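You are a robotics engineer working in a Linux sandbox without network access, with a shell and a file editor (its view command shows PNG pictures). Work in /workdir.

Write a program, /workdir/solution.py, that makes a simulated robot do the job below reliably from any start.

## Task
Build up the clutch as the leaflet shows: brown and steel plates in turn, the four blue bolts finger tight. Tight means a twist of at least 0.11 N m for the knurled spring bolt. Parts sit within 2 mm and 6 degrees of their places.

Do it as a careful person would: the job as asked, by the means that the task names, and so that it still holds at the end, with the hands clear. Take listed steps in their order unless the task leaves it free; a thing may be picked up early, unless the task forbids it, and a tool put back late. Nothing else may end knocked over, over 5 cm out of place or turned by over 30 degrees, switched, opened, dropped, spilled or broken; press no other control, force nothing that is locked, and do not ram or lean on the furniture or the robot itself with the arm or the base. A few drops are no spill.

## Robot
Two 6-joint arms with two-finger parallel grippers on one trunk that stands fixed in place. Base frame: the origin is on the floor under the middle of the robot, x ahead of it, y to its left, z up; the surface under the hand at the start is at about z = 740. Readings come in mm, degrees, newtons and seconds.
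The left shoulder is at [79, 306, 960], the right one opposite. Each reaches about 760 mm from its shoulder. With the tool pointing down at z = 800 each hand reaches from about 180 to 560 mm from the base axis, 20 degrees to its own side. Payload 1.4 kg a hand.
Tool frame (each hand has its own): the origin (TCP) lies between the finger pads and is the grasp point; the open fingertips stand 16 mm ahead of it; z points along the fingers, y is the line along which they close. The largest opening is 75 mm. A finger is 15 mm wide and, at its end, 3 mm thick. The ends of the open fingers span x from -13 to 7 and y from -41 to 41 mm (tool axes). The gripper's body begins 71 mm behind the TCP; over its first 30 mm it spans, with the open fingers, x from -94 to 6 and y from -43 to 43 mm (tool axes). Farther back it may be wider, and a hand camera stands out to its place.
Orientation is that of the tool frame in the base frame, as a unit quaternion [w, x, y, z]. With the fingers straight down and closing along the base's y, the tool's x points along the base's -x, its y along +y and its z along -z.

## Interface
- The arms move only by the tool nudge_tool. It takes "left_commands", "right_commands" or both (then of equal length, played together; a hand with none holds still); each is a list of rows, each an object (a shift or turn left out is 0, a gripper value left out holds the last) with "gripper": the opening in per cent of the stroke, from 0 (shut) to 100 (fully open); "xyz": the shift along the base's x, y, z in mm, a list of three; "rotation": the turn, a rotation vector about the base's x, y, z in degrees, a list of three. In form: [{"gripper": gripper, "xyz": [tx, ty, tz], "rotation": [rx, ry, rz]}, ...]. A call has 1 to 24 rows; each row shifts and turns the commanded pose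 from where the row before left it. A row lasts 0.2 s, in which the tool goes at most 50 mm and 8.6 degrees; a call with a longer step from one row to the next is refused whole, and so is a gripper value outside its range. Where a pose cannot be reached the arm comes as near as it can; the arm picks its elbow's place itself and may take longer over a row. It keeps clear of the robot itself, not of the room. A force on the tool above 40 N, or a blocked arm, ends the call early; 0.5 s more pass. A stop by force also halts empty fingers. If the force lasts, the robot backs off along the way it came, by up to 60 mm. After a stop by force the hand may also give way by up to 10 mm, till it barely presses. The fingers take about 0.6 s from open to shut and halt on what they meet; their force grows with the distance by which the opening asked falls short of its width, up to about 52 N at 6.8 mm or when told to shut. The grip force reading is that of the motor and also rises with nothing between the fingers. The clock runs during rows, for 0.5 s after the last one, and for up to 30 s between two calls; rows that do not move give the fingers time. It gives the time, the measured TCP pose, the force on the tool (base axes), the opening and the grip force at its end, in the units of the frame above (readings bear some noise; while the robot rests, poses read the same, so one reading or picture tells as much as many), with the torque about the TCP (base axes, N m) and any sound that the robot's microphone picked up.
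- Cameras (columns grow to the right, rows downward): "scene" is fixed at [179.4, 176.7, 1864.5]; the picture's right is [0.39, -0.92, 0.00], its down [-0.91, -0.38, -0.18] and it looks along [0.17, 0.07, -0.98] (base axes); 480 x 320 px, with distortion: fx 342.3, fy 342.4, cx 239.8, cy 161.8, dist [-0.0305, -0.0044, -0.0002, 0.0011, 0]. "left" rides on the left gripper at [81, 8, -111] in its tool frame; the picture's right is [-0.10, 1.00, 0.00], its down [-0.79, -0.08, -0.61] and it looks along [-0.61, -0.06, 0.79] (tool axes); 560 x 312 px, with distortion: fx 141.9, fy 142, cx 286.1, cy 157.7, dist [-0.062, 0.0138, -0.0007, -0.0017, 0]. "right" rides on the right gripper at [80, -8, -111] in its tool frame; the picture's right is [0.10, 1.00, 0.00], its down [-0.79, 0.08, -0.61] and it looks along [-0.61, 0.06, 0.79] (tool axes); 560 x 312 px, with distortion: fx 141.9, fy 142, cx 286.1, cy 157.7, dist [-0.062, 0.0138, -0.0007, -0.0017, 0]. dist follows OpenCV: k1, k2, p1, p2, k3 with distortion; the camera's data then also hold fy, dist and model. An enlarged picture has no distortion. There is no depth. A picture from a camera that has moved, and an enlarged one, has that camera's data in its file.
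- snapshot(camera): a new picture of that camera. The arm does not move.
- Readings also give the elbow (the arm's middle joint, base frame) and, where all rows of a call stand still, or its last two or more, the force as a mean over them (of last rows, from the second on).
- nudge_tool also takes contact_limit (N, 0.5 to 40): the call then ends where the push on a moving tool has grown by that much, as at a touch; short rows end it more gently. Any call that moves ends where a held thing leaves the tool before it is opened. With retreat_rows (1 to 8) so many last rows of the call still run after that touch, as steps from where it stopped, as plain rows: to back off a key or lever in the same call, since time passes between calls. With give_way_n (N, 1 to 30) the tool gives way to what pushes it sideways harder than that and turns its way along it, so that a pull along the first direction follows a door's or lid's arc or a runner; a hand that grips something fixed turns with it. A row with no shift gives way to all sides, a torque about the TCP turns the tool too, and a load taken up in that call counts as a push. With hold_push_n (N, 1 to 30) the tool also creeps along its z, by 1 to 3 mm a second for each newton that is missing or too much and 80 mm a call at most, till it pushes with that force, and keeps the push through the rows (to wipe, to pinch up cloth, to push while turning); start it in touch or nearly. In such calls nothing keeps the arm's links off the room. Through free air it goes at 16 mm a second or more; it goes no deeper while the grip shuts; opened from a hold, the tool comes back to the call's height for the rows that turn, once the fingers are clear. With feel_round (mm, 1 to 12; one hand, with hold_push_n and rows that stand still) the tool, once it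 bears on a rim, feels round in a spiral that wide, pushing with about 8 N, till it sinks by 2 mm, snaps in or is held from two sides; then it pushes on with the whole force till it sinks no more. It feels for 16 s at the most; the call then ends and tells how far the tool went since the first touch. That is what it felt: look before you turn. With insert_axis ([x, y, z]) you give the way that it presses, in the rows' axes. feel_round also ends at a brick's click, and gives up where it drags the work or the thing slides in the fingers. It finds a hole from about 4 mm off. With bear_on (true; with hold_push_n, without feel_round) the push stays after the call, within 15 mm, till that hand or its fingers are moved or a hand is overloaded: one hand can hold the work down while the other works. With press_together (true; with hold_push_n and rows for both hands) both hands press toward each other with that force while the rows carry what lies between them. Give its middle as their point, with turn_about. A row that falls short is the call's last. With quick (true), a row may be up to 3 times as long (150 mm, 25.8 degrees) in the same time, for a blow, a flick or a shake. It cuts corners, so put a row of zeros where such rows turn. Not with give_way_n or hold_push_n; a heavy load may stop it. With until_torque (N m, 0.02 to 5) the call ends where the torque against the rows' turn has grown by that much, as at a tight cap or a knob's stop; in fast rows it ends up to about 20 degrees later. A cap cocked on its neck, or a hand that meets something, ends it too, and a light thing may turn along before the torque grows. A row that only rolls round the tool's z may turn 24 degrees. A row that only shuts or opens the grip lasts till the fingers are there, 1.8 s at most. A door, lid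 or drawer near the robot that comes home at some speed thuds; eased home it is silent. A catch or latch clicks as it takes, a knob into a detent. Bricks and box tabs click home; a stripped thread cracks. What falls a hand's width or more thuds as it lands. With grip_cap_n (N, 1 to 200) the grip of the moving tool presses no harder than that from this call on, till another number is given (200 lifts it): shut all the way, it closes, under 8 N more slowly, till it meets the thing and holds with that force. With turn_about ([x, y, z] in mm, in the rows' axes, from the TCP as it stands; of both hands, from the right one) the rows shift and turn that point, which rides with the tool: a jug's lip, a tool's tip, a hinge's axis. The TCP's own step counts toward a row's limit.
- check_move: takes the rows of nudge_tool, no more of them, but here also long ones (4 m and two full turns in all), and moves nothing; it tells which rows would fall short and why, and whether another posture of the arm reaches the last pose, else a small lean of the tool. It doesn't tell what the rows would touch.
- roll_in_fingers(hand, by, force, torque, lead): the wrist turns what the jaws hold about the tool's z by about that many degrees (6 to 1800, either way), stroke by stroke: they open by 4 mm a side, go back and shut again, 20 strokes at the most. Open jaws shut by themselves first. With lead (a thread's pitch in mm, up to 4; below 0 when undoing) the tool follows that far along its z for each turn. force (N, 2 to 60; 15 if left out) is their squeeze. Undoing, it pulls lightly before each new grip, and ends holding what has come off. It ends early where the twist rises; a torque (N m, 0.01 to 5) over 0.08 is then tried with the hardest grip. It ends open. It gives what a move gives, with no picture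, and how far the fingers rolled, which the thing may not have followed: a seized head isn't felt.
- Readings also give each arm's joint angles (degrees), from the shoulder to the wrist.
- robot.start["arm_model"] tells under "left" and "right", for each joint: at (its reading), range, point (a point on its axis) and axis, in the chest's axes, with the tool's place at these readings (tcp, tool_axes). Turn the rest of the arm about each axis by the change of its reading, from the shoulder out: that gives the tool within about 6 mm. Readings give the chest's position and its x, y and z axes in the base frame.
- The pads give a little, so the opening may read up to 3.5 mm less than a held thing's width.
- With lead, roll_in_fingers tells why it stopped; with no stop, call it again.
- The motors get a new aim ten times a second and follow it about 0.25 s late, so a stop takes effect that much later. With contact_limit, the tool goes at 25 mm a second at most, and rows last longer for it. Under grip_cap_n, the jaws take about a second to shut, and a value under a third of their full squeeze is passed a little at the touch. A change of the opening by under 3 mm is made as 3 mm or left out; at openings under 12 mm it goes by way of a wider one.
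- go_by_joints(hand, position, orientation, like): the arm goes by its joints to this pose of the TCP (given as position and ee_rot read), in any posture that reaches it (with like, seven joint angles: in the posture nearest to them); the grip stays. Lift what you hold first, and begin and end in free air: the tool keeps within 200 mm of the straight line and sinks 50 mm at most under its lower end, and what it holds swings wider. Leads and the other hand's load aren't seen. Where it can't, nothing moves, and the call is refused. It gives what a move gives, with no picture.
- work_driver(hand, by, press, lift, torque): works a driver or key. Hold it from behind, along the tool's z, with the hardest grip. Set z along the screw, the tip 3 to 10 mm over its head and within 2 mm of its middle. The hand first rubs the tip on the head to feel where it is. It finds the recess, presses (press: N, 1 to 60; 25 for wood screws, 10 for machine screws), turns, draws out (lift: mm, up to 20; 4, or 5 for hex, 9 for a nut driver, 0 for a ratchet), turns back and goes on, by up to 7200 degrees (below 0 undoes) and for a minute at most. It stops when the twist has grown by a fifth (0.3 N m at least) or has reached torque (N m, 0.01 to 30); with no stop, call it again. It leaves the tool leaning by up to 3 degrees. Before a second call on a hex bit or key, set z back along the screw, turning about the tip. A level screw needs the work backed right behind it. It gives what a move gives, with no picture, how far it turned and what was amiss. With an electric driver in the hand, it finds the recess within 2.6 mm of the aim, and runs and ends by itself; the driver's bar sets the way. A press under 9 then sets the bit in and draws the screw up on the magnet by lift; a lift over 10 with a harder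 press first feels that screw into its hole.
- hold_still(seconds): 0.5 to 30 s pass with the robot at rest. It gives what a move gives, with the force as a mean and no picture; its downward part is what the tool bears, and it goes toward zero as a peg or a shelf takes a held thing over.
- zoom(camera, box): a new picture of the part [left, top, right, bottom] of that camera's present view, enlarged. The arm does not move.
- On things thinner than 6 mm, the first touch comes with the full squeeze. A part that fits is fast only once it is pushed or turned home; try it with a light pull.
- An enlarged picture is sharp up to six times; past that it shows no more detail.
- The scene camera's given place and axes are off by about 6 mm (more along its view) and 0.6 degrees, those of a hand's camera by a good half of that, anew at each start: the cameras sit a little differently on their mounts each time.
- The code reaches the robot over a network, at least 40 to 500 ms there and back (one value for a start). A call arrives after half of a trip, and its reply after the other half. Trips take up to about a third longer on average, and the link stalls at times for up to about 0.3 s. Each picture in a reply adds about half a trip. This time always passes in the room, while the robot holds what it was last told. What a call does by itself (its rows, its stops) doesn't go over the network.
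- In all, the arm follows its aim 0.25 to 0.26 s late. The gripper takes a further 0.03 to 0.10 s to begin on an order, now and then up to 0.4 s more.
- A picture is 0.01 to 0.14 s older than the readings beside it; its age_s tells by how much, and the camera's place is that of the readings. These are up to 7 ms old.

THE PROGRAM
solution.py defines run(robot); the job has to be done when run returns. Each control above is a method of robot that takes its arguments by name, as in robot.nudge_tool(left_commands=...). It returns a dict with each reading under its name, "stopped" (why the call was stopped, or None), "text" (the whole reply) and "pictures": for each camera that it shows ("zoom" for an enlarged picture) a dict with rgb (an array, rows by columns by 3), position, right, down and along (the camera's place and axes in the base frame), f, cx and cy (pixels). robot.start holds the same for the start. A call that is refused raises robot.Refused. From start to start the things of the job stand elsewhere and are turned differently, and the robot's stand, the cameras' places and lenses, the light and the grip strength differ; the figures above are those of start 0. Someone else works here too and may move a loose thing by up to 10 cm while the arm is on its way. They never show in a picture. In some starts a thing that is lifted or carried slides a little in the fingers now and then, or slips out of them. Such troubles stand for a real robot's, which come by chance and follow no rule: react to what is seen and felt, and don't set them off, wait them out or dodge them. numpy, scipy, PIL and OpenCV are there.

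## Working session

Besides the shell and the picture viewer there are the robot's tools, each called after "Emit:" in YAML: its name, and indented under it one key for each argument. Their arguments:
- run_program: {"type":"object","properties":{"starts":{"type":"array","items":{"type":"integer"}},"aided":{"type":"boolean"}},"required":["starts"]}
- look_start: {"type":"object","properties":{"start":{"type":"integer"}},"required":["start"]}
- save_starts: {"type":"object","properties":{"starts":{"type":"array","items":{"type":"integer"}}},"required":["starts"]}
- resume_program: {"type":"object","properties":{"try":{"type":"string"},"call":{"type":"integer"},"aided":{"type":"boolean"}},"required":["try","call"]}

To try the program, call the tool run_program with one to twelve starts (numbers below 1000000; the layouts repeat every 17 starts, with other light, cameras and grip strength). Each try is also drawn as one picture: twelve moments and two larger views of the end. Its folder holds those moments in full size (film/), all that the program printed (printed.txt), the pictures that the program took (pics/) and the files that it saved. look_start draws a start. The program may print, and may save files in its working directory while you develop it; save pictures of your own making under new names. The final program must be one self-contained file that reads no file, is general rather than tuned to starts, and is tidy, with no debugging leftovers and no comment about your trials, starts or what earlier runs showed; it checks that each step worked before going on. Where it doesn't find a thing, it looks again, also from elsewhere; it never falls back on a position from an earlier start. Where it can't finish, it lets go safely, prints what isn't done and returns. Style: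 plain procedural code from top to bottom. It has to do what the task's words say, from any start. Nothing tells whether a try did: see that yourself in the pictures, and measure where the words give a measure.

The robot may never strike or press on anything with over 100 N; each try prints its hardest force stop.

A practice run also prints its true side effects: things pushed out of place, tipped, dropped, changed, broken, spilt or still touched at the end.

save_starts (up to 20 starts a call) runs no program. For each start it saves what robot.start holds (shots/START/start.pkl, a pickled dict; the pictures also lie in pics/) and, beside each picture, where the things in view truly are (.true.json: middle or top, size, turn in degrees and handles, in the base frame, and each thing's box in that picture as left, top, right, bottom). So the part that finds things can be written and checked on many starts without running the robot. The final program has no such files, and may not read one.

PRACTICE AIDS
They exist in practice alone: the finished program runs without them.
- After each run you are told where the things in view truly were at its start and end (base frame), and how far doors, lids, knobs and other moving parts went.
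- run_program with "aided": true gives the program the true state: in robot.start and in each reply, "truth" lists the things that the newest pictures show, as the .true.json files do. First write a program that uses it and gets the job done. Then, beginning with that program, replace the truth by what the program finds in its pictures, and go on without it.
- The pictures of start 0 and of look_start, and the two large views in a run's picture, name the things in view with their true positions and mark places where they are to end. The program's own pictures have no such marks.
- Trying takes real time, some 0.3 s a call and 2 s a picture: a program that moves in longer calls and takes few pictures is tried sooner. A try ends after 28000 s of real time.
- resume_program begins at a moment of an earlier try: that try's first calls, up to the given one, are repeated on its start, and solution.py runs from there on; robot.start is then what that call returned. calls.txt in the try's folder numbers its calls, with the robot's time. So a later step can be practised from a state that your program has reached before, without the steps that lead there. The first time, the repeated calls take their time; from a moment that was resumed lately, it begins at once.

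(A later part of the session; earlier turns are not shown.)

```bash
cd /workdir && sed -n 1620,2030p /tmp/final.py
```

```text
def choose_route(bot, part, place, things, target, far):
    """Which hand takes the part, with which grip and where to: the builder to the basket if that is easy, else either
    hand to a nearer place.  A small part that has tipped over goes to a clearing first, where there is room to take it
    from the side."""
    nearer = EASY_REACH if part["fallen"] else distance_from(BUILDER, place) - 30
    best, any_stand = [[stand for stand in stands_for(bot, part, names)
                        if distance_from(BUILDER, stand["place"]) < nearer]
                       for names in (part["stands"][:1], part["stands"])]
    routes = [(HELPER, stand) for stand in best[:2] if far] + [(BUILDER, target)]
    routes += [(hand, stand) for stand in any_stand[:4] for hand in SIDE]
    turnings = [(hand, None) for hand in SIDE if part["fallen"] and part["name"] in SMALL_PARTS]
    cramped = tilt_of(place) > 70 and all(apart(place, clearing) > 40 for clearing in clearings(bot))
    for choices in (turnings * cramped + routes, turnings):
        plans = []
        for hand, goal in choices:
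            plan = (plan_grasp(bot, hand, part, place, things, goal) if goal
                    else plan_turning(bot, hand, part, place, things))
            plans += [(site_cost(hand, plan["site"]["pose"] @ plan["grasp"], plan["site"]), plan)] if plan else []
            if plans and plans[-1][0] < OUT_OF_REACH / 2:
                break
        if plans:
            return min(plans, key=lambda entry: entry[0])[1]
    rule_out(bot, part, place)
    raise RuntimeError(f"the {part['name']} is out of reach")


# ---------------------------------------------------------------- steering by pictures
# A sighting is the tool's goal as the newest picture shows it, the way up from there, and the tool's point that counts.

def miss_of(bot, hand, seen):
    """How far the hand is from a sighted goal: sideways (a vector), above it, and turned."""
    here = bot["pose"][hand]
    miss = apply(here, seen["point"]) - apply(seen["goal"], seen["point"])
    above = float(miss @ seen["up"])
    return miss - above * seen["up"], above, angle_between(here, seen["goal"])


def way_again(bot, hand, seen, height, clear):
    """Legs that rise to `clear` over the goal and come down to `height` over it.  Small misses are partly chance,
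    so they are only partly made up for."""
    here, up = bot["pose"][hand], seen["up"]
    aside, above, turn = miss_of(bot, hand, seen)
    R = seen["goal"][:3, :3] if turn > 1.2 else here[:3, :3]
    point = apply(here, seen["point"])
    for miss in (aside, (above - height) * up):
        point = point - miss * np.clip(0.4 + np.linalg.norm(miss) / 6, 0.55, 1.0)
    legs = [(raised(here, clear - above, up), 12)] if clear - above > 2 else []
    return legs + way_down(hand, frame(point - R @ seen["point"], R), max(clear - height, 13.0), up)


def steer(bot, hand, sight, height, clear, tolerance, heights, angle=2.0, ground=0.0):
    """Comes down again and again till a picture shows the hand at `height` over the goal, or resting on something
    within `ground` over that.  Gives that sighting."""
    pressed, blocked = 0.0, 0
    for attempt in range(12):
        seen = sight()
        aside, above, turn = miss_of(bot, hand, seen)
        slack = 1 + 0.15 * max(0, attempt - 3)
        down = heights[0] * slack < above - height < max(heights[1] * slack, ground * (pressed > 0))
        if down and np.linalg.norm(aside) < tolerance * slack and turn < angle * slack:
            return seen
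        if pressed > 6 and not down and above - height < 14:
            raise RuntimeError("the hand comes down on something")
        far = np.linalg.norm(aside) > 6 or turn > 5
        legs = way_again(bot, hand, seen, max(height, clear) if far else above if down and pressed else height, clear)
        move(bot, hand, legs)
        short = (bot["pose"][hand] - legs[-1][0])[:3, 3] @ seen["up"]
        pressed = pressed + min(short, 4.0) if short > 1.5 else pressed * (down and short > -1.5)
        blocked += fell_short(bot)
        if blocked > 2:
            raise RuntimeError("the hand can't get to its goal")
    raise RuntimeError("the hand doesn't settle at its goal")


# ---------------------------------------------------------------- picking

def part_outline(part, pose, extra=0.0):
    return outline(pose, part["radius"] + extra, part["low"] - extra / 2, part["top"] + extra / 2)


def play_in_fingers(part, pose, pivot):
    """Information matrix of a gripped part's pose: it mostly pivots between the pads or slides along its axis."""
    pads = inv(pose) @ frame(apply(pose, pivot))
    moves = np.array([log6(pads @ exp6(0.01 * unit) @ inv(pads)) / 0.01 for unit in np.eye(6)]).T
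    loose = part["loose"]
    spread = moves @ np.diag(np.array([loose, 0.3, loose, 3 * loose, part["pitch"], 3 * loose]) ** 2) @ moves.T
    return np.linalg.inv(spread + np.diag([0, 0, 0.7 ** 2, 0, 0, 2.0 ** 2]))


def check_held(bot, hand, view=None):
    """Finds how the held part sits in the fingers.  Once that is known, a jump needs a clearly better fit."""
    held, tool = bot["held"][hand], bot["pose"][hand]
    shape, guess = held["part"]["bare"], tool @ held["pose"]
    view = view or look(bot, hand, part_outline(held["part"], guess, 5))
    view = {**view, "hidden": covering(bot, hand, with_held=False)}
    starts = [(guess, (3,)), (guess, (9, 6))]
    starts += [(T, (9, 6)) for _, T in shifted_poses(view, visible(view, shape, guess), guess, 25)]
    fits = [refit(view, shape, T, held["play"], tool @ held["taken"], reaches) for T, reaches in starts]
    jumps = [np.linalg.norm((T - guess)[:3, 3]) > 1.2 or tilt_of(inv(guess) @ T) > 2 for T, _ in fits]
    pose, share = fits[np.argmax([share - 0.12 * (jump and held["seen"]) for (_, share), jump in zip(fits, jumps)])]
    if share > held["part"]["sure"] - 0.32:
        held["pose"], held["seen"] = inv(tool) @ pose, True


def look_round(bot, hand, part, place):
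    """From over a place: the part as it lies there, its place, the things round it, and whether it lies level."""
    name, small = part["name"], part["name"] in SMALL_PARTS
    landmark = landmark_for(bot, place) if part["fallen"] else "green tray" if small else None
    level = bool(landmark and see_landmark(bot, hand, landmark, 30))
    view = look(bot, hand, part_outline(part, bot["shift"][hand] @ place, 50 if small else 40))
    spots, back, things = spots_round(middle_of(part, place), 56 if small else 48), inv(bot["shift"][hand]), []
    if part["fallen"]:
        found = find_fallen(bot, hand, view, name, spots)
        found = [entry[1:]
                 for entry in sorted(found, key=lambda entry: -entry[0] - 0.25 * same_attitude(name, entry[2], place))]
    else:
        things = [(other, back @ T)
                  for other, T in find(bot, hand, view, SMALL_PARTS if small else [name], spots, name)]
        found = sorted([(part, T) for other, T in things if other == name], key=lambda entry: apart(entry[1], place))
    if not found:
        rule_out(bot, part, place)
        raise RuntimeError(f"the {name} is not where it was seen")
    part, seen = found[0]
    taken = [T for _, T in things] + [place] * (not part["fallen"])
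    things += [(other, T) for other, T in noted_parts(bot)
               if other in SMALL_PARTS and all(apart(T, known) > 14 for known in taken)]
    level = level and tilt_of(seen) < (7 if part["fallen"] else 2.5)
    return part, seen, [(other, T) for other, T in things if T is not seen], level


def grip(bot, plan, things, level):
    """From over the part: comes down round it and grips it.  Gives the way up."""
    hand, part, site, planned = plan["hand"], plan["part"], plan["site"], plan["site"]["pose"]
    shift, pose, grasp = inv(site["back"]), planned, plan["grasp"]
    things = [(name, shift @ T) for name, T in things]
    along_axis = tilt_of(site["back"] @ pose) < 50 and plan["target"] is not None
    up = pose[:3, 2] if along_axis else shift[:3, 2]
    to_floor = part["fallen"] and (part["top"] < 5 or sink_of(site, pose @ grasp) > -2.5)
    press = (part["press"] + min(len(site["failed"]), 3)) * to_floor
    if to_floor:
        grasp = inv(pose) @ raised(pose @ grasp, sink_of(site, pose @ grasp) * (part["top"] > 5) - press, up)
    clear = (part_outline(part, pose) @ up).max() - (fingertips(pose @ grasp, 0) @ up).min() + 5
    tumbled = part.get("tilt", 0) > 0
    level, slide = level or "tilt" in part, 5.0 if not tumbled else 0.5 if part["name"] == "push rod" else 2.0
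    upright = shift[:3, 2] if level else pose[:3, 2]
    tilt = (0.15 if part["name"] == "bolt" else 0.6) if level else 4.0 if part["fallen"] else 1.5
    bot["failed grips"].append(site["back"] @ pose @ grasp)
    move(bot, hand, way_down(hand, raised(pose @ grasp, clear + 3, up), 13))

    def sight():
        nonlocal pose
        expected = with_tilt(pose, upright, part.get("tilt", 0))
        for radius in (7, 21):
            view = {**look(bot, hand, part_outline(part, pose, radius)), "hidden": covering(bot, hand, others=things)}
            seen, share = search(view, part["shape"], pose, resting(expected, slide, tilt, 3), radius, (0,), 0.9,
                                 expected, not tumbled)
            if share > 0.4 - 0.07 * tumbled:
                pose = seen
                spin = 0.0 if part["period"] else yaw_of(inv(planned) @ pose)
                return {"goal": pose @ flat(0, 0, 0, -spin) @ grasp, "up": pose[:3, 2] if along_axis else up,
                        "point": [0, 0, FINGER_END]}
        raise RuntimeError(f"the {part['name']} is lost from sight")

    ground = 3 + 1.5 * press + part["radius"] * (to_floor and tumbled)
    seen = steer(bot, hand, sight, 0.0, clear, 1.6 + 0.8 * part["fallen"], (-1.5, 1.2),
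                 2.0 + 2 * part["fallen"], ground)
    taken, pivot = inv(bot["pose"][hand]) @ pose, plan["pivot"]
    if play(bot, hand, [grip_row(0)], grip_cap_n=part["squeeze"]):
        send(bot, hand, [grip_row(0)])
    if not -5 < bot["opening"][hand] - part["width"] < 2:
        send(bot, hand, [grip_row(part["width"] + part["gap"])])
        raise RuntimeError(f"the fingers missed the {part['name']}")
    bot["failed grips"].pop()
    taken = frame([0, -apply(taken, pivot)[1], 0]) @ taken
    bot["held"][hand] = {"part": part, "pose": taken, "taken": taken, "play": play_in_fingers(part, taken, pivot),
                         "seen": False, "for basket": bool(plan["target"]) and plan["target"]["guided"],
                         "origin": bot["pose"][hand], "ways tried": 0}
    return seen["up"]


def pick(bot, part, place, target):
    """Takes the part at a place, by the route that suits what a close look shows.  Gives that plan."""
    name, noted = part["name"], place
    far = distance_from(BUILDER, place) > EASY_REACH + 65 * (name == "brown plate")
    things, level, hand = [entry for entry in noted_parts(bot) if entry[0] in SMALL_PARTS], False, None
    for side in SIDE if name in SMALL_PARTS else ():
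        bot["shift"][side] = bot["last shift"].get((side, landmark_for(bot, place)), bot["shift"][side])
    for turn in range(5):
        plan = choose_route(bot, part, place, things, target, far)
        goal = plan["site"]["pose"] @ plan["grasp"]
        top = part_outline(part, plan["site"]["pose"])[:, 2].max()
        hover = raised(goal, top - fingertips(goal, 0)[:, 2].min() + 45)
        opening = plan["part"]["width"] + part["gap"]
        if plan["hand"] == hand and (turn > 1 or angle_between(bot["pose"][hand], hover) < 15):
            break
        hand = plan["hand"]
        park(bot, OTHER[hand])
        travel(bot, hand, hover, opening)
        part, place, things, level = look_round(bot, hand, part, place)
    else:
        raise RuntimeError(f"neither hand gets at the {name}")
    here = bot["pose"][hand]
    if apart(here, hover) > 12 or angle_between(here, hover) > 25 or abs(bot["opening"][hand] - opening) > 3:
        travel(bot, hand, hover, opening)
    up = grip(bot, plan, things, level)
    bot["loose"] = None
    if not part["fallen"]:
        forget(bot, name, place)
        origin = flat(*(place if level else noted)[:2, 3], TABLE + part["rest"])
        bot["vacated"] += [(name, origin)] * all(apart(origin, T) > part["radius"] + 10 for _, T in bot["vacated"])
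    lift(bot, hand, 40, up)
    return plan


# ---------------------------------------------------------------- setting parts down

def see_target(bot, hand, target, radius=7):
    """Looks at the target's landmark.  Gives the picture if the held part is in it, too."""
    held = bot["held"][hand]
    near = apart(bot["places"][target["landmark"]][0], target["place"]) < 60
    more = part_outline(held["part"], bot["pose"][hand] @ held["pose"], 3) if near else np.zeros((0, 3))
    first = target["landmark"]
    for landmark, wider in [(first, 0), (first, 35)] + [("basket", 40)] * (first != "basket"):
        view = see_landmark(bot, hand, landmark, radius + wider, more)
        if view:
            target["landmark"] = landmark
            return view if near else None
    raise RuntimeError(f"the {target['landmark']} is lost from sight")


def aim_at(bot, hand, target, offset=0.0):
    """The sighting that has the held part at the target, `offset` farther from the hand."""
    held, place = bot["held"][hand], bot["shift"][hand] @ target["place"]
    slant = max(0.0, tilt_of(inv(held["taken"]) @ held["pose"]) - held["part"]["slant"])
    goal = place @ flat(0, 0, 0, held["turn"]) @ inv(with_tilt(held["pose"], held["taken"][:3, 2], slant))
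    return {"goal": frame(polar(offset, heading_of(goal))) @ goal, "up": place[:3, 2],
            "point": apply(held["pose"], [0, 0, held["part"]["low"]])}


def setting_costs(bot, hand, target):
    """How awkward it is to set the held part at the target, for each turn in which it fits there."""
    held = bot["held"][hand]
    return turn_costs(hand, target_site(bot, hand, held["part"], target), inv(held["pose"]),
                      held["part"]["period"] or 5)


def lower_in(bot, hand, target):
    """Lowers the held part step by step.  Tells whether it went in, and where the hand was last sent."""
    seen, need = aim_at(bot, hand, target), target["need"]
    sent, aimed = bot["pose"][hand], miss_of(bot, hand, seen)[1]
    step = aimed + np.clip(need + 3, 0, 2.5)
    while True:
        lower = raised(sent, -step, seen["up"])
        move(bot, hand, [(lower, 2.5)], origin=sent)
        sent, aimed = lower, aimed - step
        see_target(bot, hand, target)
        above = miss_of(bot, hand, aim_at(bot, hand, target))[1]
        if above < -need or above - aimed > (3.5 if above > -1 else 5.5):
            return above < -need, sent
        step = np.clip(need + aimed + 1, 3, max(3, 3 - aimed))


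def come_over(bot, hand, target, height):
    """Carries the held part to this height over the target, turned as is easiest there."""
    held = bot["held"][hand]
    part = held["part"]
    bot["shift"][hand] = bot["last shift"].get((hand, target["landmark"]), bot["shift"][hand])
    costs = setting_costs(bot, hand, target)
    held["turn"] = min(costs, key=costs.get)
    if costs[held["turn"]] == np.inf:
        raise RuntimeError(f"the {part['name']} can't be set as it is held")
    over = max(0, TABLE + POST_TOP - target["place"][2, 3] - part["low"]) + 25
    travel(bot, hand, raised(aim_at(bot, hand, target)["goal"], over))
    see_target(bot, hand, target, 30)
    check_held(bot, hand)
    goal = aim_at(bot, hand, target)["goal"]
    move(bot, hand, [(raised(goal, over - 5), 12)] + way_down(hand, raised(goal, height), 13))


def bring(bot, hand, target):
    """Brings the held part into its guide.  A picture tells distance worst, so new tries go a little nearer or farther.
    Gives where the hand was last sent."""
    come_over(bot, hand, target, 12)
    for offset in (-0.2, -0.9, 0.8, 1.6, -1.7, 0.0, 2.5, -2.7, 3.8, -4.0):
        def sight():
            check_held(bot, hand, see_target(bot, hand, target))
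            return aim_at(bot, hand, target, offset)

        seen = steer(bot, hand, sight, 3.5, 12.0, target["tolerance"], (-2.5, 2.5), 1.5)
        again = way_again(bot, hand, seen, 3.5, 12.0)
        entered, sent = lower_in(bot, hand, target)
        if entered:
            return sent
        move(bot, hand, again, origin=sent)
    raise RuntimeError(f"the {bot['held'][hand]['part']['name']} doesn't go in")


def set_part(bot, hand, target):
    """Sets the held part at the target, lets go and lifts the hand off it."""
    part = bot["held"][hand]["part"]
    sent = bring(bot, hand, target)
    up = bot["shift"][hand][:3, 2]
    if target["extra"]:
        lower = raised(sent, -target["extra"], up)
        move(bot, hand, [(lower, 2.5)], origin=sent)
        sent = lower
    lose_hold(bot, hand)
    send(bot, hand, [grip_row(part["width"] + 3), STILL])
    lift(bot, hand, 55, up, sent)


def touch_down(bot, hand):
    """Lowers the hand till the held part or the fingers rest on something, and lets go."""
    width, sent = bot["held"][hand]["part"]["width"], bot["pose"][hand]
    unloaded = bot["reply"][hand + "_wrist_force"][2]
    for _ in range(26):
        lower = raised(sent, -2.5)
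        move(bot, hand, [(lower, 1.3)], origin=sent)
        sent = lower
        if (bot["pose"][hand] - sent)[2, 3] > 4.5 or bot["reply"][hand + "_wrist_force"][2] > max(unloaded, 1.0) + 6:
            break
    lose_hold(bot, hand)
    send(bot, hand, [grip_row(width + 8), STILL])
    lift(bot, hand, 60, origin=sent)


def set_down(bot, hand, stand):
    """Sets the held part on a stand.  The pressure plate hides much of the landmark, so the hand feels for the rails
    under it."""
    name = bot["held"][hand]["part"]["name"]
    if name == "pressure plate":
        come_over(bot, hand, stand, 25)
        see_target(bot, hand, stand)
        move(bot, hand, way_down(hand, raised(aim_at(bot, hand, stand)["goal"], 12), 13))
        touch_down(bot, hand)
    else:
        set_part(bot, hand, stand)
    note(bot, name, stand["place"])
    bot["loose"] = None


def lay_down(bot, hand):
    """Lays the held part down in a clearing."""
    held = bot["held"][hand]
    cost, k, heading, lean = plan_laying(held["part"], held["pose"][:3, 2], floor_costs(bot, hand),
                                         floor_costs(bot, BUILDER))
    if cost == np.inf:
        raise RuntimeError(f"there is no room to lay the {held['part']['name']} down")
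    place = clearings(bot)[k] @ grasp_pose(FINGERTIPS, heading, lean)
    lowest = min(lowest_of(held["part"], place @ held["pose"]), TABLE + 4)
    travel(bot, hand, bot["shift"][hand] @ raised(place, TABLE + 64 - lowest))
    see_landmark(bot, hand, landmark_for(bot, place), 45)
    move(bot, hand, way_down(hand, bot["shift"][hand] @ raised(place, TABLE + 30 - lowest), 20))
    touch_down(bot, hand)


def put_back(bot, hand):
    """Takes the held part back to where it was gripped."""
    origin = bot["held"][hand]["origin"]
    travel(bot, hand, raised(origin, 45))
    move(bot, hand, way_down(hand, raised(origin, 16), 20))
    touch_down(bot, hand)


def put_away(bot, hand):
    """Sets what the hand holds down where it can be taken again, each time in another way."""
    held, part = bot["held"][hand], bot["held"][hand]["part"]
    stands = [stand for stand in stands_for(bot, part, part["stands"])
              if min(setting_costs(bot, hand, stand).values()) < OUT_OF_REACH]
    ways = [partial(set_down, stand=stand) for stand in stands[:2]] + [lay_down, put_back]
    held["ways tried"] += 1
    park(bot, OTHER[hand])
    ways[(held["ways tried"] - 1) % len(ways)](bot, hand)


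# ---------------------------------------------------------------- checking that a part sits

def tipped(direction, angle):
    """A turn that raises the side toward `direction`."""
    return exp6(np.r_[0, 0, 0, polar(angle, direction - 90)])


def see_seat(bot, name, spot, height):
    """A picture of the basket from the builder's hand, and the part's seat in it."""
    part, basket = KINDS[name], locate(bot, "basket")
    view = see_basket(bot, 12, outline(bot["shift"][BUILDER] @ basket, 40, height, height + part["top"] + 12))
    return view, bot["shift"][BUILDER] @ basket @ flat(*spot, height)


def on_seat(off):
    """Whether a pose, given in its seat's frame, is level and at the seat's height."""
    return abs(off[2, 3]) < 1.7 and tilt_of(off) < 2.5


def sits(view, name, seat, doubt):
    """Whether the picture shows the part level on its seat, with this much less of its outline than a sure find."""
    part = KINDS[name]
    fits = [refit(view, part["bare"], seat @ flat(0, 0, 0, yaw), (0.7, 0.7, 1, 1, 1, 2), first=(5, 4))
            for yaw in ((0,) if part["period"] else part["yaws"])]
    pose, share = max(fits, key=lambda fit: fit[1])
    off = inv(seat) @ pose
    return share > part["sure"] - doubt and on_seat(off) and right_metal(view, part, pose)


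def hang_of(view, name, seat):
    """The pose, in its seat's frame, of a part that hangs on its guide; None if the picture shows no such part."""
    part = KINDS[name]
    room = max(8.0, part["mouth"] + 2 - (seat[2, 3] - TABLE))
    steepest = 12 if part["radius"] > 30 else 36 if part["top"] < 5 else 9
```

```bash
cd /workdir && sed -n 2030,2360p /tmp/final.py
```

```text
    steepest = 12 if part["radius"] > 30 else 36 if part["top"] < 5 else 9
    guesses = [seat @ flat(0, 0, rise) @ tipped(direction, angle) for rise in np.linspace(2, room, int(room / 5) + 2)
               for angle in np.linspace(0, steepest, 4) for direction in range(0, 360 if angle else 1, 45)]
    found = [pair for T in guesses for pair in shifted_poses(view, visible(view, part["bare"], T), T, 12, 1)]
    fits = [refit(view, part["bare"], T, (2, 2, 4, 5, 5, 3), first=(9, 6, 5))
            for _, T in sorted(found, key=lambda pair: -pair[0])[:12]]
    pose, share = max(fits, key=lambda fit: fit[1], default=(seat, 0.0))
    return inv(seat) @ pose if share > part["sure"] - 0.15 and right_metal(view, part, pose) else None


def press_home(bot, name, spot, height, hang):
    """Presses with the shut fingertips on the high side of a part that hangs."""
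    part, hand = KINDS[name], BUILDER
    seat = locate(bot, "basket") @ flat(*spot, height)
    high = bearing_of(-hang[:3, 2])
    tips = {"tip": 0.0, "touch": 0.05, "offset": 0.0}
    _, inner, outer, _, top = max(part["solids"], key=lambda solid: solid[2])
    radius = 0.0 if outer < 5 else max(outer - 7, (inner + outer) / 2 + 0.5, 0.8 * outer)
    options = []
    for aside in range(-180, 180, 15):
        point = apply(hang, hang[:3, :3].T @ polar(radius, high + aside) + [0, 0, top])
        site = site_at(bot, hand, seat @ flat(*point[:2], max(top, point[2] - 8)), 0.0)
        lower = radius * np.sin(np.radians(tilt_of(hang))) * (1 - np.cos(np.radians(aside)))
        for lean in range(8, 53, 8) if lower < 0.3 * radius * np.sin(np.radians(tilt_of(hang))) + 0.5 else ():
            options += [(cost + lean + 40 * lower, lean, turn, tuple(point))
                        for turn, cost in turn_costs(hand, site, grasp_pose(tips, 0, lean), 15).items()]
    cost, lean, turn, point = min(options)
    if cost > OUT_OF_REACH:
        raise RuntimeError(f"the {name} hangs out of reach")
    touch = seat @ frame(point) @ grasp_pose(tips, turn, lean)
    over = max(12.0, POST_TOP + 4 - height - point[2])
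    travel(bot, hand, raised(bot["shift"][hand] @ touch, over + 15), 0)

    def sight():
        see_seat(bot, name, spot, height)
        return {"goal": bot["shift"][hand] @ touch, "up": bot["shift"][hand][:3, 2],
                "point": [FINGER_FRONT, 0, FINGER_END]}

    seen = steer(bot, hand, sight, 4.0, over, 1.4, (-2.5, 2.5))
    sent, depth = bot["pose"][hand], -miss_of(bot, hand, seen)[1]
    while depth < min(point[2] - top + 5, 20) and (bot["pose"][hand] - sent)[2, 3] < 7:
        lower = raised(sent, -4, seen["up"])
        move(bot, hand, [(lower, 2)], origin=sent)
        sent, depth = lower, depth + 4
    lift(bot, hand, 60, seen["up"], sent)


def settle(bot, name, spot, height):
    """Sees to it that the part that was let go sits.  Tells whether it does."""
    for attempt in range(5):
        view, seat = see_seat(bot, name, spot, height)
        if sits(view, name, seat, 0.12 + 0.02 * attempt):
            return True
        hang = hang_of(view, name, seat)
        if hang is None or on_seat(hang):
            watch_from(bot, BUILDER, seat[:2, 3] + [(0, 0), (0, 90), (0, -90)][attempt % 3], 60)
        elif KINDS[name]["period"] and abs(wrap(yaw_of(hang), KINDS[name]["period"])) > 4 and hang[2, 3] > 6:
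            break
        else:
            press_home(bot, name, spot, height, hang)
    return False


# ---------------------------------------------------------------- turning the bolts
# A stroke is a list of tool poses round a post, for fingertips at the level of the post's foot.

BOSS_TOP = 69.0
LEAST_TWIST = 0.11
AMPLE_TWIST = 2 * LEAST_TWIST
LIGHT_GRIP, FIRM_GRIP, HARDEST_GRIP = 14, 40, 200


def bolt_height(bot, post, guesses):
    """The height of the bolt's head over the table, from a picture; None if it isn't seen in the post."""
    view = see_basket(bot, 12, outline(bot["shift"][BUILDER] @ post, 12, BOLT_TIGHT, max(guesses) + 14))
    axis = bot["shift"][BUILDER] @ post
    view["hidden"] = covering(bot, BUILDER, with_held=False)
    pose, share = max([refit(view, bolt_shape, axis @ flat(0, 0, guess), (0.25, 0.25, 3, 0.3, 0.3, 1), first=(6, 5))
                       for guess in guesses], key=lambda fit: fit[1])
    off = (inv(axis) @ pose)[:3, 3]
    return off[2] if share > 0.5 and np.hypot(*off[:2]) < 2.5 and BOLT_TIGHT - 2 < off[2] < 81 else None


def find_head(bot, spot):
    """Like bolt_height, for a bolt at any depth, with more looks from other sides if need be."""
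    post = locate(bot, "basket") @ flat(*spot, 0)
    head = bolt_height(bot, post, np.arange(BOLT_TIGHT, 80, 2))
    for aside in [(0, 0), (0, 90), (0, -90)]:
        if head is None:
            watch_from(bot, BUILDER, post[:2, 3] + aside, 60)
            head = bolt_height(bot, post, np.arange(BOLT_TIGHT, 80, 2))
    return head


def swing_room(axis, toward, lean, way, elbow):
    """How far the hand can swing one way round an axis while its elbow stays bent by this much."""
    for angle in range(0, 76, 4):
        T = axis @ flat(0, 0, 80) @ grasp_pose(FINGERTIPS, toward + way * angle, lean)
        if joint_margin(BUILDER, T) < 7 or inverse(BUILDER, T)[2] < elbow or apply(T, CAMERA_BODY)[0] < TRUNK_FRONT:
            break
    return angle - 4


def plan_stroke(bot, post, troubles):
    """The longest easy clockwise stroke round the post, and its angle.  A stretched arm sways, so it is stretched only
    as far as need be, and each trouble shortens the stroke."""
    axis = bot["shift"][BUILDER] @ post
    toward = bearing_of(axis[:3, 3], shoulder(BUILDER)) - yaw_of(axis)
    for elbow in (62, 55, 47):
        options = [(lean, [swing_room(axis, toward, lean, way, elbow) for way in (1, -1)]) for lean in range(12, 57, 4)]
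        lean, ends = max(options, key=lambda option: sum(option[1]) - 1.3 * option[0])
        if sum(ends) >= 64:
            break
    if sum(ends) < 20:
        raise RuntimeError("the bolt is out of reach")
    before, after = [max(min(end, 24), end - 8 * troubles) for end in ends]
    headings = np.linspace(toward + before, toward - after, int(np.ceil((before + after) / 34)) + 1)
    return [post @ grasp_pose(FINGERTIPS, heading, lean) for heading in headings], before + after


def stroke_sighting(bot, pose, height):
    return {"goal": bot["shift"][BUILDER] @ raised(pose, height), "up": bot["shift"][BUILDER][:3, 2],
            "point": [0, 0, FINGER_END]}


def learn_stroke(bot, stroke, height, opening):
    """Swings the empty hand over the bolt.  Gives where it has to be sent for each pose of the stroke, and where it is
    sent now."""
    def sight(pose=stroke[0]):
        see_basket(bot, 20)
        return stroke_sighting(bot, pose, height)

    travel(bot, BUILDER, stroke_sighting(bot, stroke[0], height)["goal"], opening)
    path = [steer(bot, BUILDER, sight, 0.0, 13.0, 3.0, (-2.0, 3.0), 3.0)["goal"]]
    sent, shift_at_start = bot["pose"][BUILDER], bot["shift"][BUILDER]
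    for before, pose in zip(stroke, stroke[1:]):
        goal = path[-1] @ inv(before) @ pose
        move(bot, BUILDER, [(goal, 12)], origin=sent)
        sent = goal
        shift, turn = difference(bot["pose"][BUILDER], sight(pose)["goal"])
        path.append(frame(goal[:3, 3] + shift, exp6(np.r_[0, 0, 0, turn])[:3, :3] @ goal[:3, :3]))
    bot["shift"][BUILDER] = shift_at_start
    return path, sent


def twist_on(bot, hold):
    """The torque with which the bolt bears against the hand, with the joints' friction in it.  `hold` is its axis in
    the tool frame."""
    axis, reply = bot["pose"][BUILDER] @ hold, bot["reply"]
    lever = (bot["pose"][BUILDER] - axis)[:3, 3] / 1000
    return float((np.array(reply[BUILDER + "_moment"])
                  + np.cross(lever, reply[BUILDER + "_wrist_force"])) @ axis[:3, 2])


def swing(bot, sent, poses, squeeze):
    """Grips the bolt and turns the hand through the poses.  The fingers may slide round the head.  Gives where the hand
    is sent now."""
    rows = [grip_row(0)] + rows_through(sent, [(T, 12) for T in poses]) + [STILL] * 3
    stopped = play(bot, BUILDER, rows, grip_cap_n=squeeze)
    if stopped and "left the tool" not in stopped:
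        raise RuntimeError(f"the {BUILDER} arm stopped: {stopped}")
    return bot["pose"][BUILDER] if stopped or fell_short(bot) else poses[-1]


def swing_back(bot, sent, passed, start, width):
    """Lets go of the bolt, swings back over the poses that were passed, well over the boss, and comes down at the
    start."""
    rows = rows_through(sent, [(raised(T, 16), 8) for T in [sent] + passed[::-1]] + way_down(BUILDER, start, 16))
    rows[3].update(grip_row(width + 14))
    send(bot, BUILDER, [grip_row(width + 4)] + rows + [STILL])


def tighten(bot, spot, head, troubles):
    """Turns the bolt that stands in a post, stroke by stroke, till it is down and a firm grip has twice felt it
    tight."""
    post, width = locate(bot, "basket") @ flat(*spot, 0), KINDS["bolt"]["width"]
    stroke, angle = plan_stroke(bot, post, troubles)
    hold = inv(stroke[0]) @ post
    learned, sent = learn_stroke(bot, stroke, head + 19, width + 14)
    start = raised(learned[0], -16.5)
    move(bot, BUILDER, [(T, 12) for T in learned[-2:0:-1]] + way_down(BUILDER, start, 16), origin=sent)
    free, felt, doubts = [], [], 0

    def sight():
        nonlocal head, doubts
        seen = bolt_height(bot, post, head + np.array([0, -2, 2]))
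        head, doubts = (head, doubts + 1) if seen is None else ((head + seen) / 2, doubts)
        return stroke_sighting(bot, stroke[0], max(head + 2.5, BOSS_TOP + 2))

    for count in range(int(360 * 11 / angle)):
        goal = steer(bot, BUILDER, sight, 0.0, 15.0, 3.0, (-1.8, 1.8), 4.0)["goal"]
        sent = bot["pose"][BUILDER]
        start = frame((sent + goal)[:3, 3] / 2, goal[:3, :3])
        path = [frame((goal - learned[0])[:3, 3]) @ T for T in learned[1:]]
        if head > BOLT_TIGHT + 1.5 and count < 360 * 8 / angle or not free:
            made, sent = len(path), swing(bot, sent, path, LIGHT_GRIP)
            free.append(twist_on(bot, hold))
        else:
            weak = felt[0] < AMPLE_TWIST if felt else count > 360 * 8 / angle
            friction, peak = np.clip(np.median(free), -0.05, 0.15), 0.0
            for made in range(1, len(path) + 1):
                sent = swing(bot, sent, [path[made - 1]], HARDEST_GRIP if weak else FIRM_GRIP)
                if bot["opening"][BUILDER] > width - 4 and head < BOLT_TIGHT + 1.3:
                    peak = max(peak, twist_on(bot, hold) - friction)
                if peak > AMPLE_TWIST:
                    break
            felt += [peak] * bool(peak > 1.4 * LEAST_TWIST)
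        if bot["opening"][BUILDER] > width - 4:
            head, doubts = max(BOLT_TIGHT, head - angle / 360 * made / len(path)), max(0, doubts - 1)
        else:
            doubts += 2
        if len(felt) == 2 or doubts > 5:
            break
        swing_back(bot, sent, path[:made - 1], start, width)
    send(bot, BUILDER, [grip_row(width + 4)])
    lift(bot, BUILDER, 50, bot["shift"][BUILDER][:3, 2], sent)
    if len(felt) < 2:
        raise RuntimeError("the bolt doesn't get tight")
    print(f"bolt: tight, with twists of {felt[0]:.2f} and {felt[1]:.2f} N m")


# ---------------------------------------------------------------- the job

MOST_TROUBLES = 10
MOST_ACTIONS = 30


def recover(bot):
    """After a trouble: lifts the hands clear, and makes sure of where the basket and the green tray stand."""
    for hand in SIDE:
        if bot["pose"][hand][2, 3] < CARRY_HEIGHT + 10:
            if not bot["held"][hand] and bot["opening"][hand] > 4:
                send(bot, hand, [grip_row(bot["opening"][hand] + 6)])
            lift(bot, hand, max(20.0, CARRY_HEIGHT + 25 - bot["pose"][hand][2, 3]))
    check_landmarks(bot)


def fetch(bot, name, spot, troubles):
    """Takes the next part of this kind: into the builder's hand, or else to a place where the builder can take it."""
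    plan = pick(bot, *whereabouts(bot, name, troubles), basket_target(bot, KINDS[name], spot))
    if plan["target"] is None:
        lay_down(bot, plan["hand"])
    elif not plan["target"]["guided"]:
        set_down(bot, plan["hand"], plan["target"])


def let_go_over(bot, spot):
    """Whether the part in work has left the fingers over this spot of the basket."""
    return bot["loose"] is not None and np.linalg.norm((bot["loose"]
                                                        - apply(locate(bot, "basket"), [*spot, 0]))[:2]) < 30


def finish(bot, name, spot, height, troubles):
    """Tells whether the part that was let go over its seat sits there, after pressing or turning it home."""
    if apart(bot["pose"][BUILDER], locate(bot, "basket")) > 140:
        watch_from(bot, BUILDER, locate(bot, "basket")[:2, 3], 60)
    if name == "bolt":
        head = find_head(bot, spot)
        if head is None:
            return False
        tighten(bot, spot, head, troubles)
    return settle(bot, name, spot, height)


def build_in(bot, name, spot, height, errors):
    """Does one step of the leaflet, and tells whether it is done."""
    troubles, shaken, tries_with_grip = 0, False, 0
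    bot["failed grips"] = []
    for _ in range(MOST_ACTIONS):
        try:
            if shaken:
                recover(bot)
                shaken = False
            holder = next((hand for hand in SIDE if bot["held"][hand]), None)
            tries_with_grip = tries_with_grip + 1 if holder else 0
            if holder and bot["held"][holder]["for basket"] and tries_with_grip % 4 in (1, 2):
                set_part(bot, BUILDER, basket_target(bot, KINDS[name], spot))
            elif holder:
                put_away(bot, holder)
            elif let_go_over(bot, spot) and finish(bot, name, spot, height, troubles):
                bot["loose"] = None
                return True
            else:
                fetch(bot, name, spot, troubles)
        except errors as trouble:
            print(f"{name}: {trouble}")
            troubles, shaken = troubles + 1, True
            if troubles > MOST_TROUBLES:
                break
    return False


def withdraw(bot, errors):
    """Puts down what the hands hold and takes them clear."""
    for hand in SIDE:
        for attempt in range(6):
            try:
                if attempt or bot["steps"]:
                    recover(bot)
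                if bot["held"][hand]:
                    put_away(bot, hand)
                park(bot, hand)
                break
            except errors as trouble:
                print(f"{hand} hand: {trouble}")


def build(bot, errors):
    while bot["steps"] and build_in(bot, *bot["steps"][0], errors):
        name, spot, height = bot["steps"].pop(0)
        bot["solids"] += [(spot, inner, outer, low + height, high + height)
                          for _, inner, outer, low, high in KINDS[name]["solids"]]
    withdraw(bot, errors)
    if bot["steps"]:
        print("Not built in:", ", ".join(step[0] for step in bot["steps"]))
    else:
        print("The clutch is built up and its four bolts are tight.")


def run(robot):
    bot, errors = connect(robot), (RuntimeError, ValueError, LookupError, cv2.error, robot.Refused)
    for hand in SIDE:
        calibrate_mount(bot, hand)
    build(bot, errors)
```

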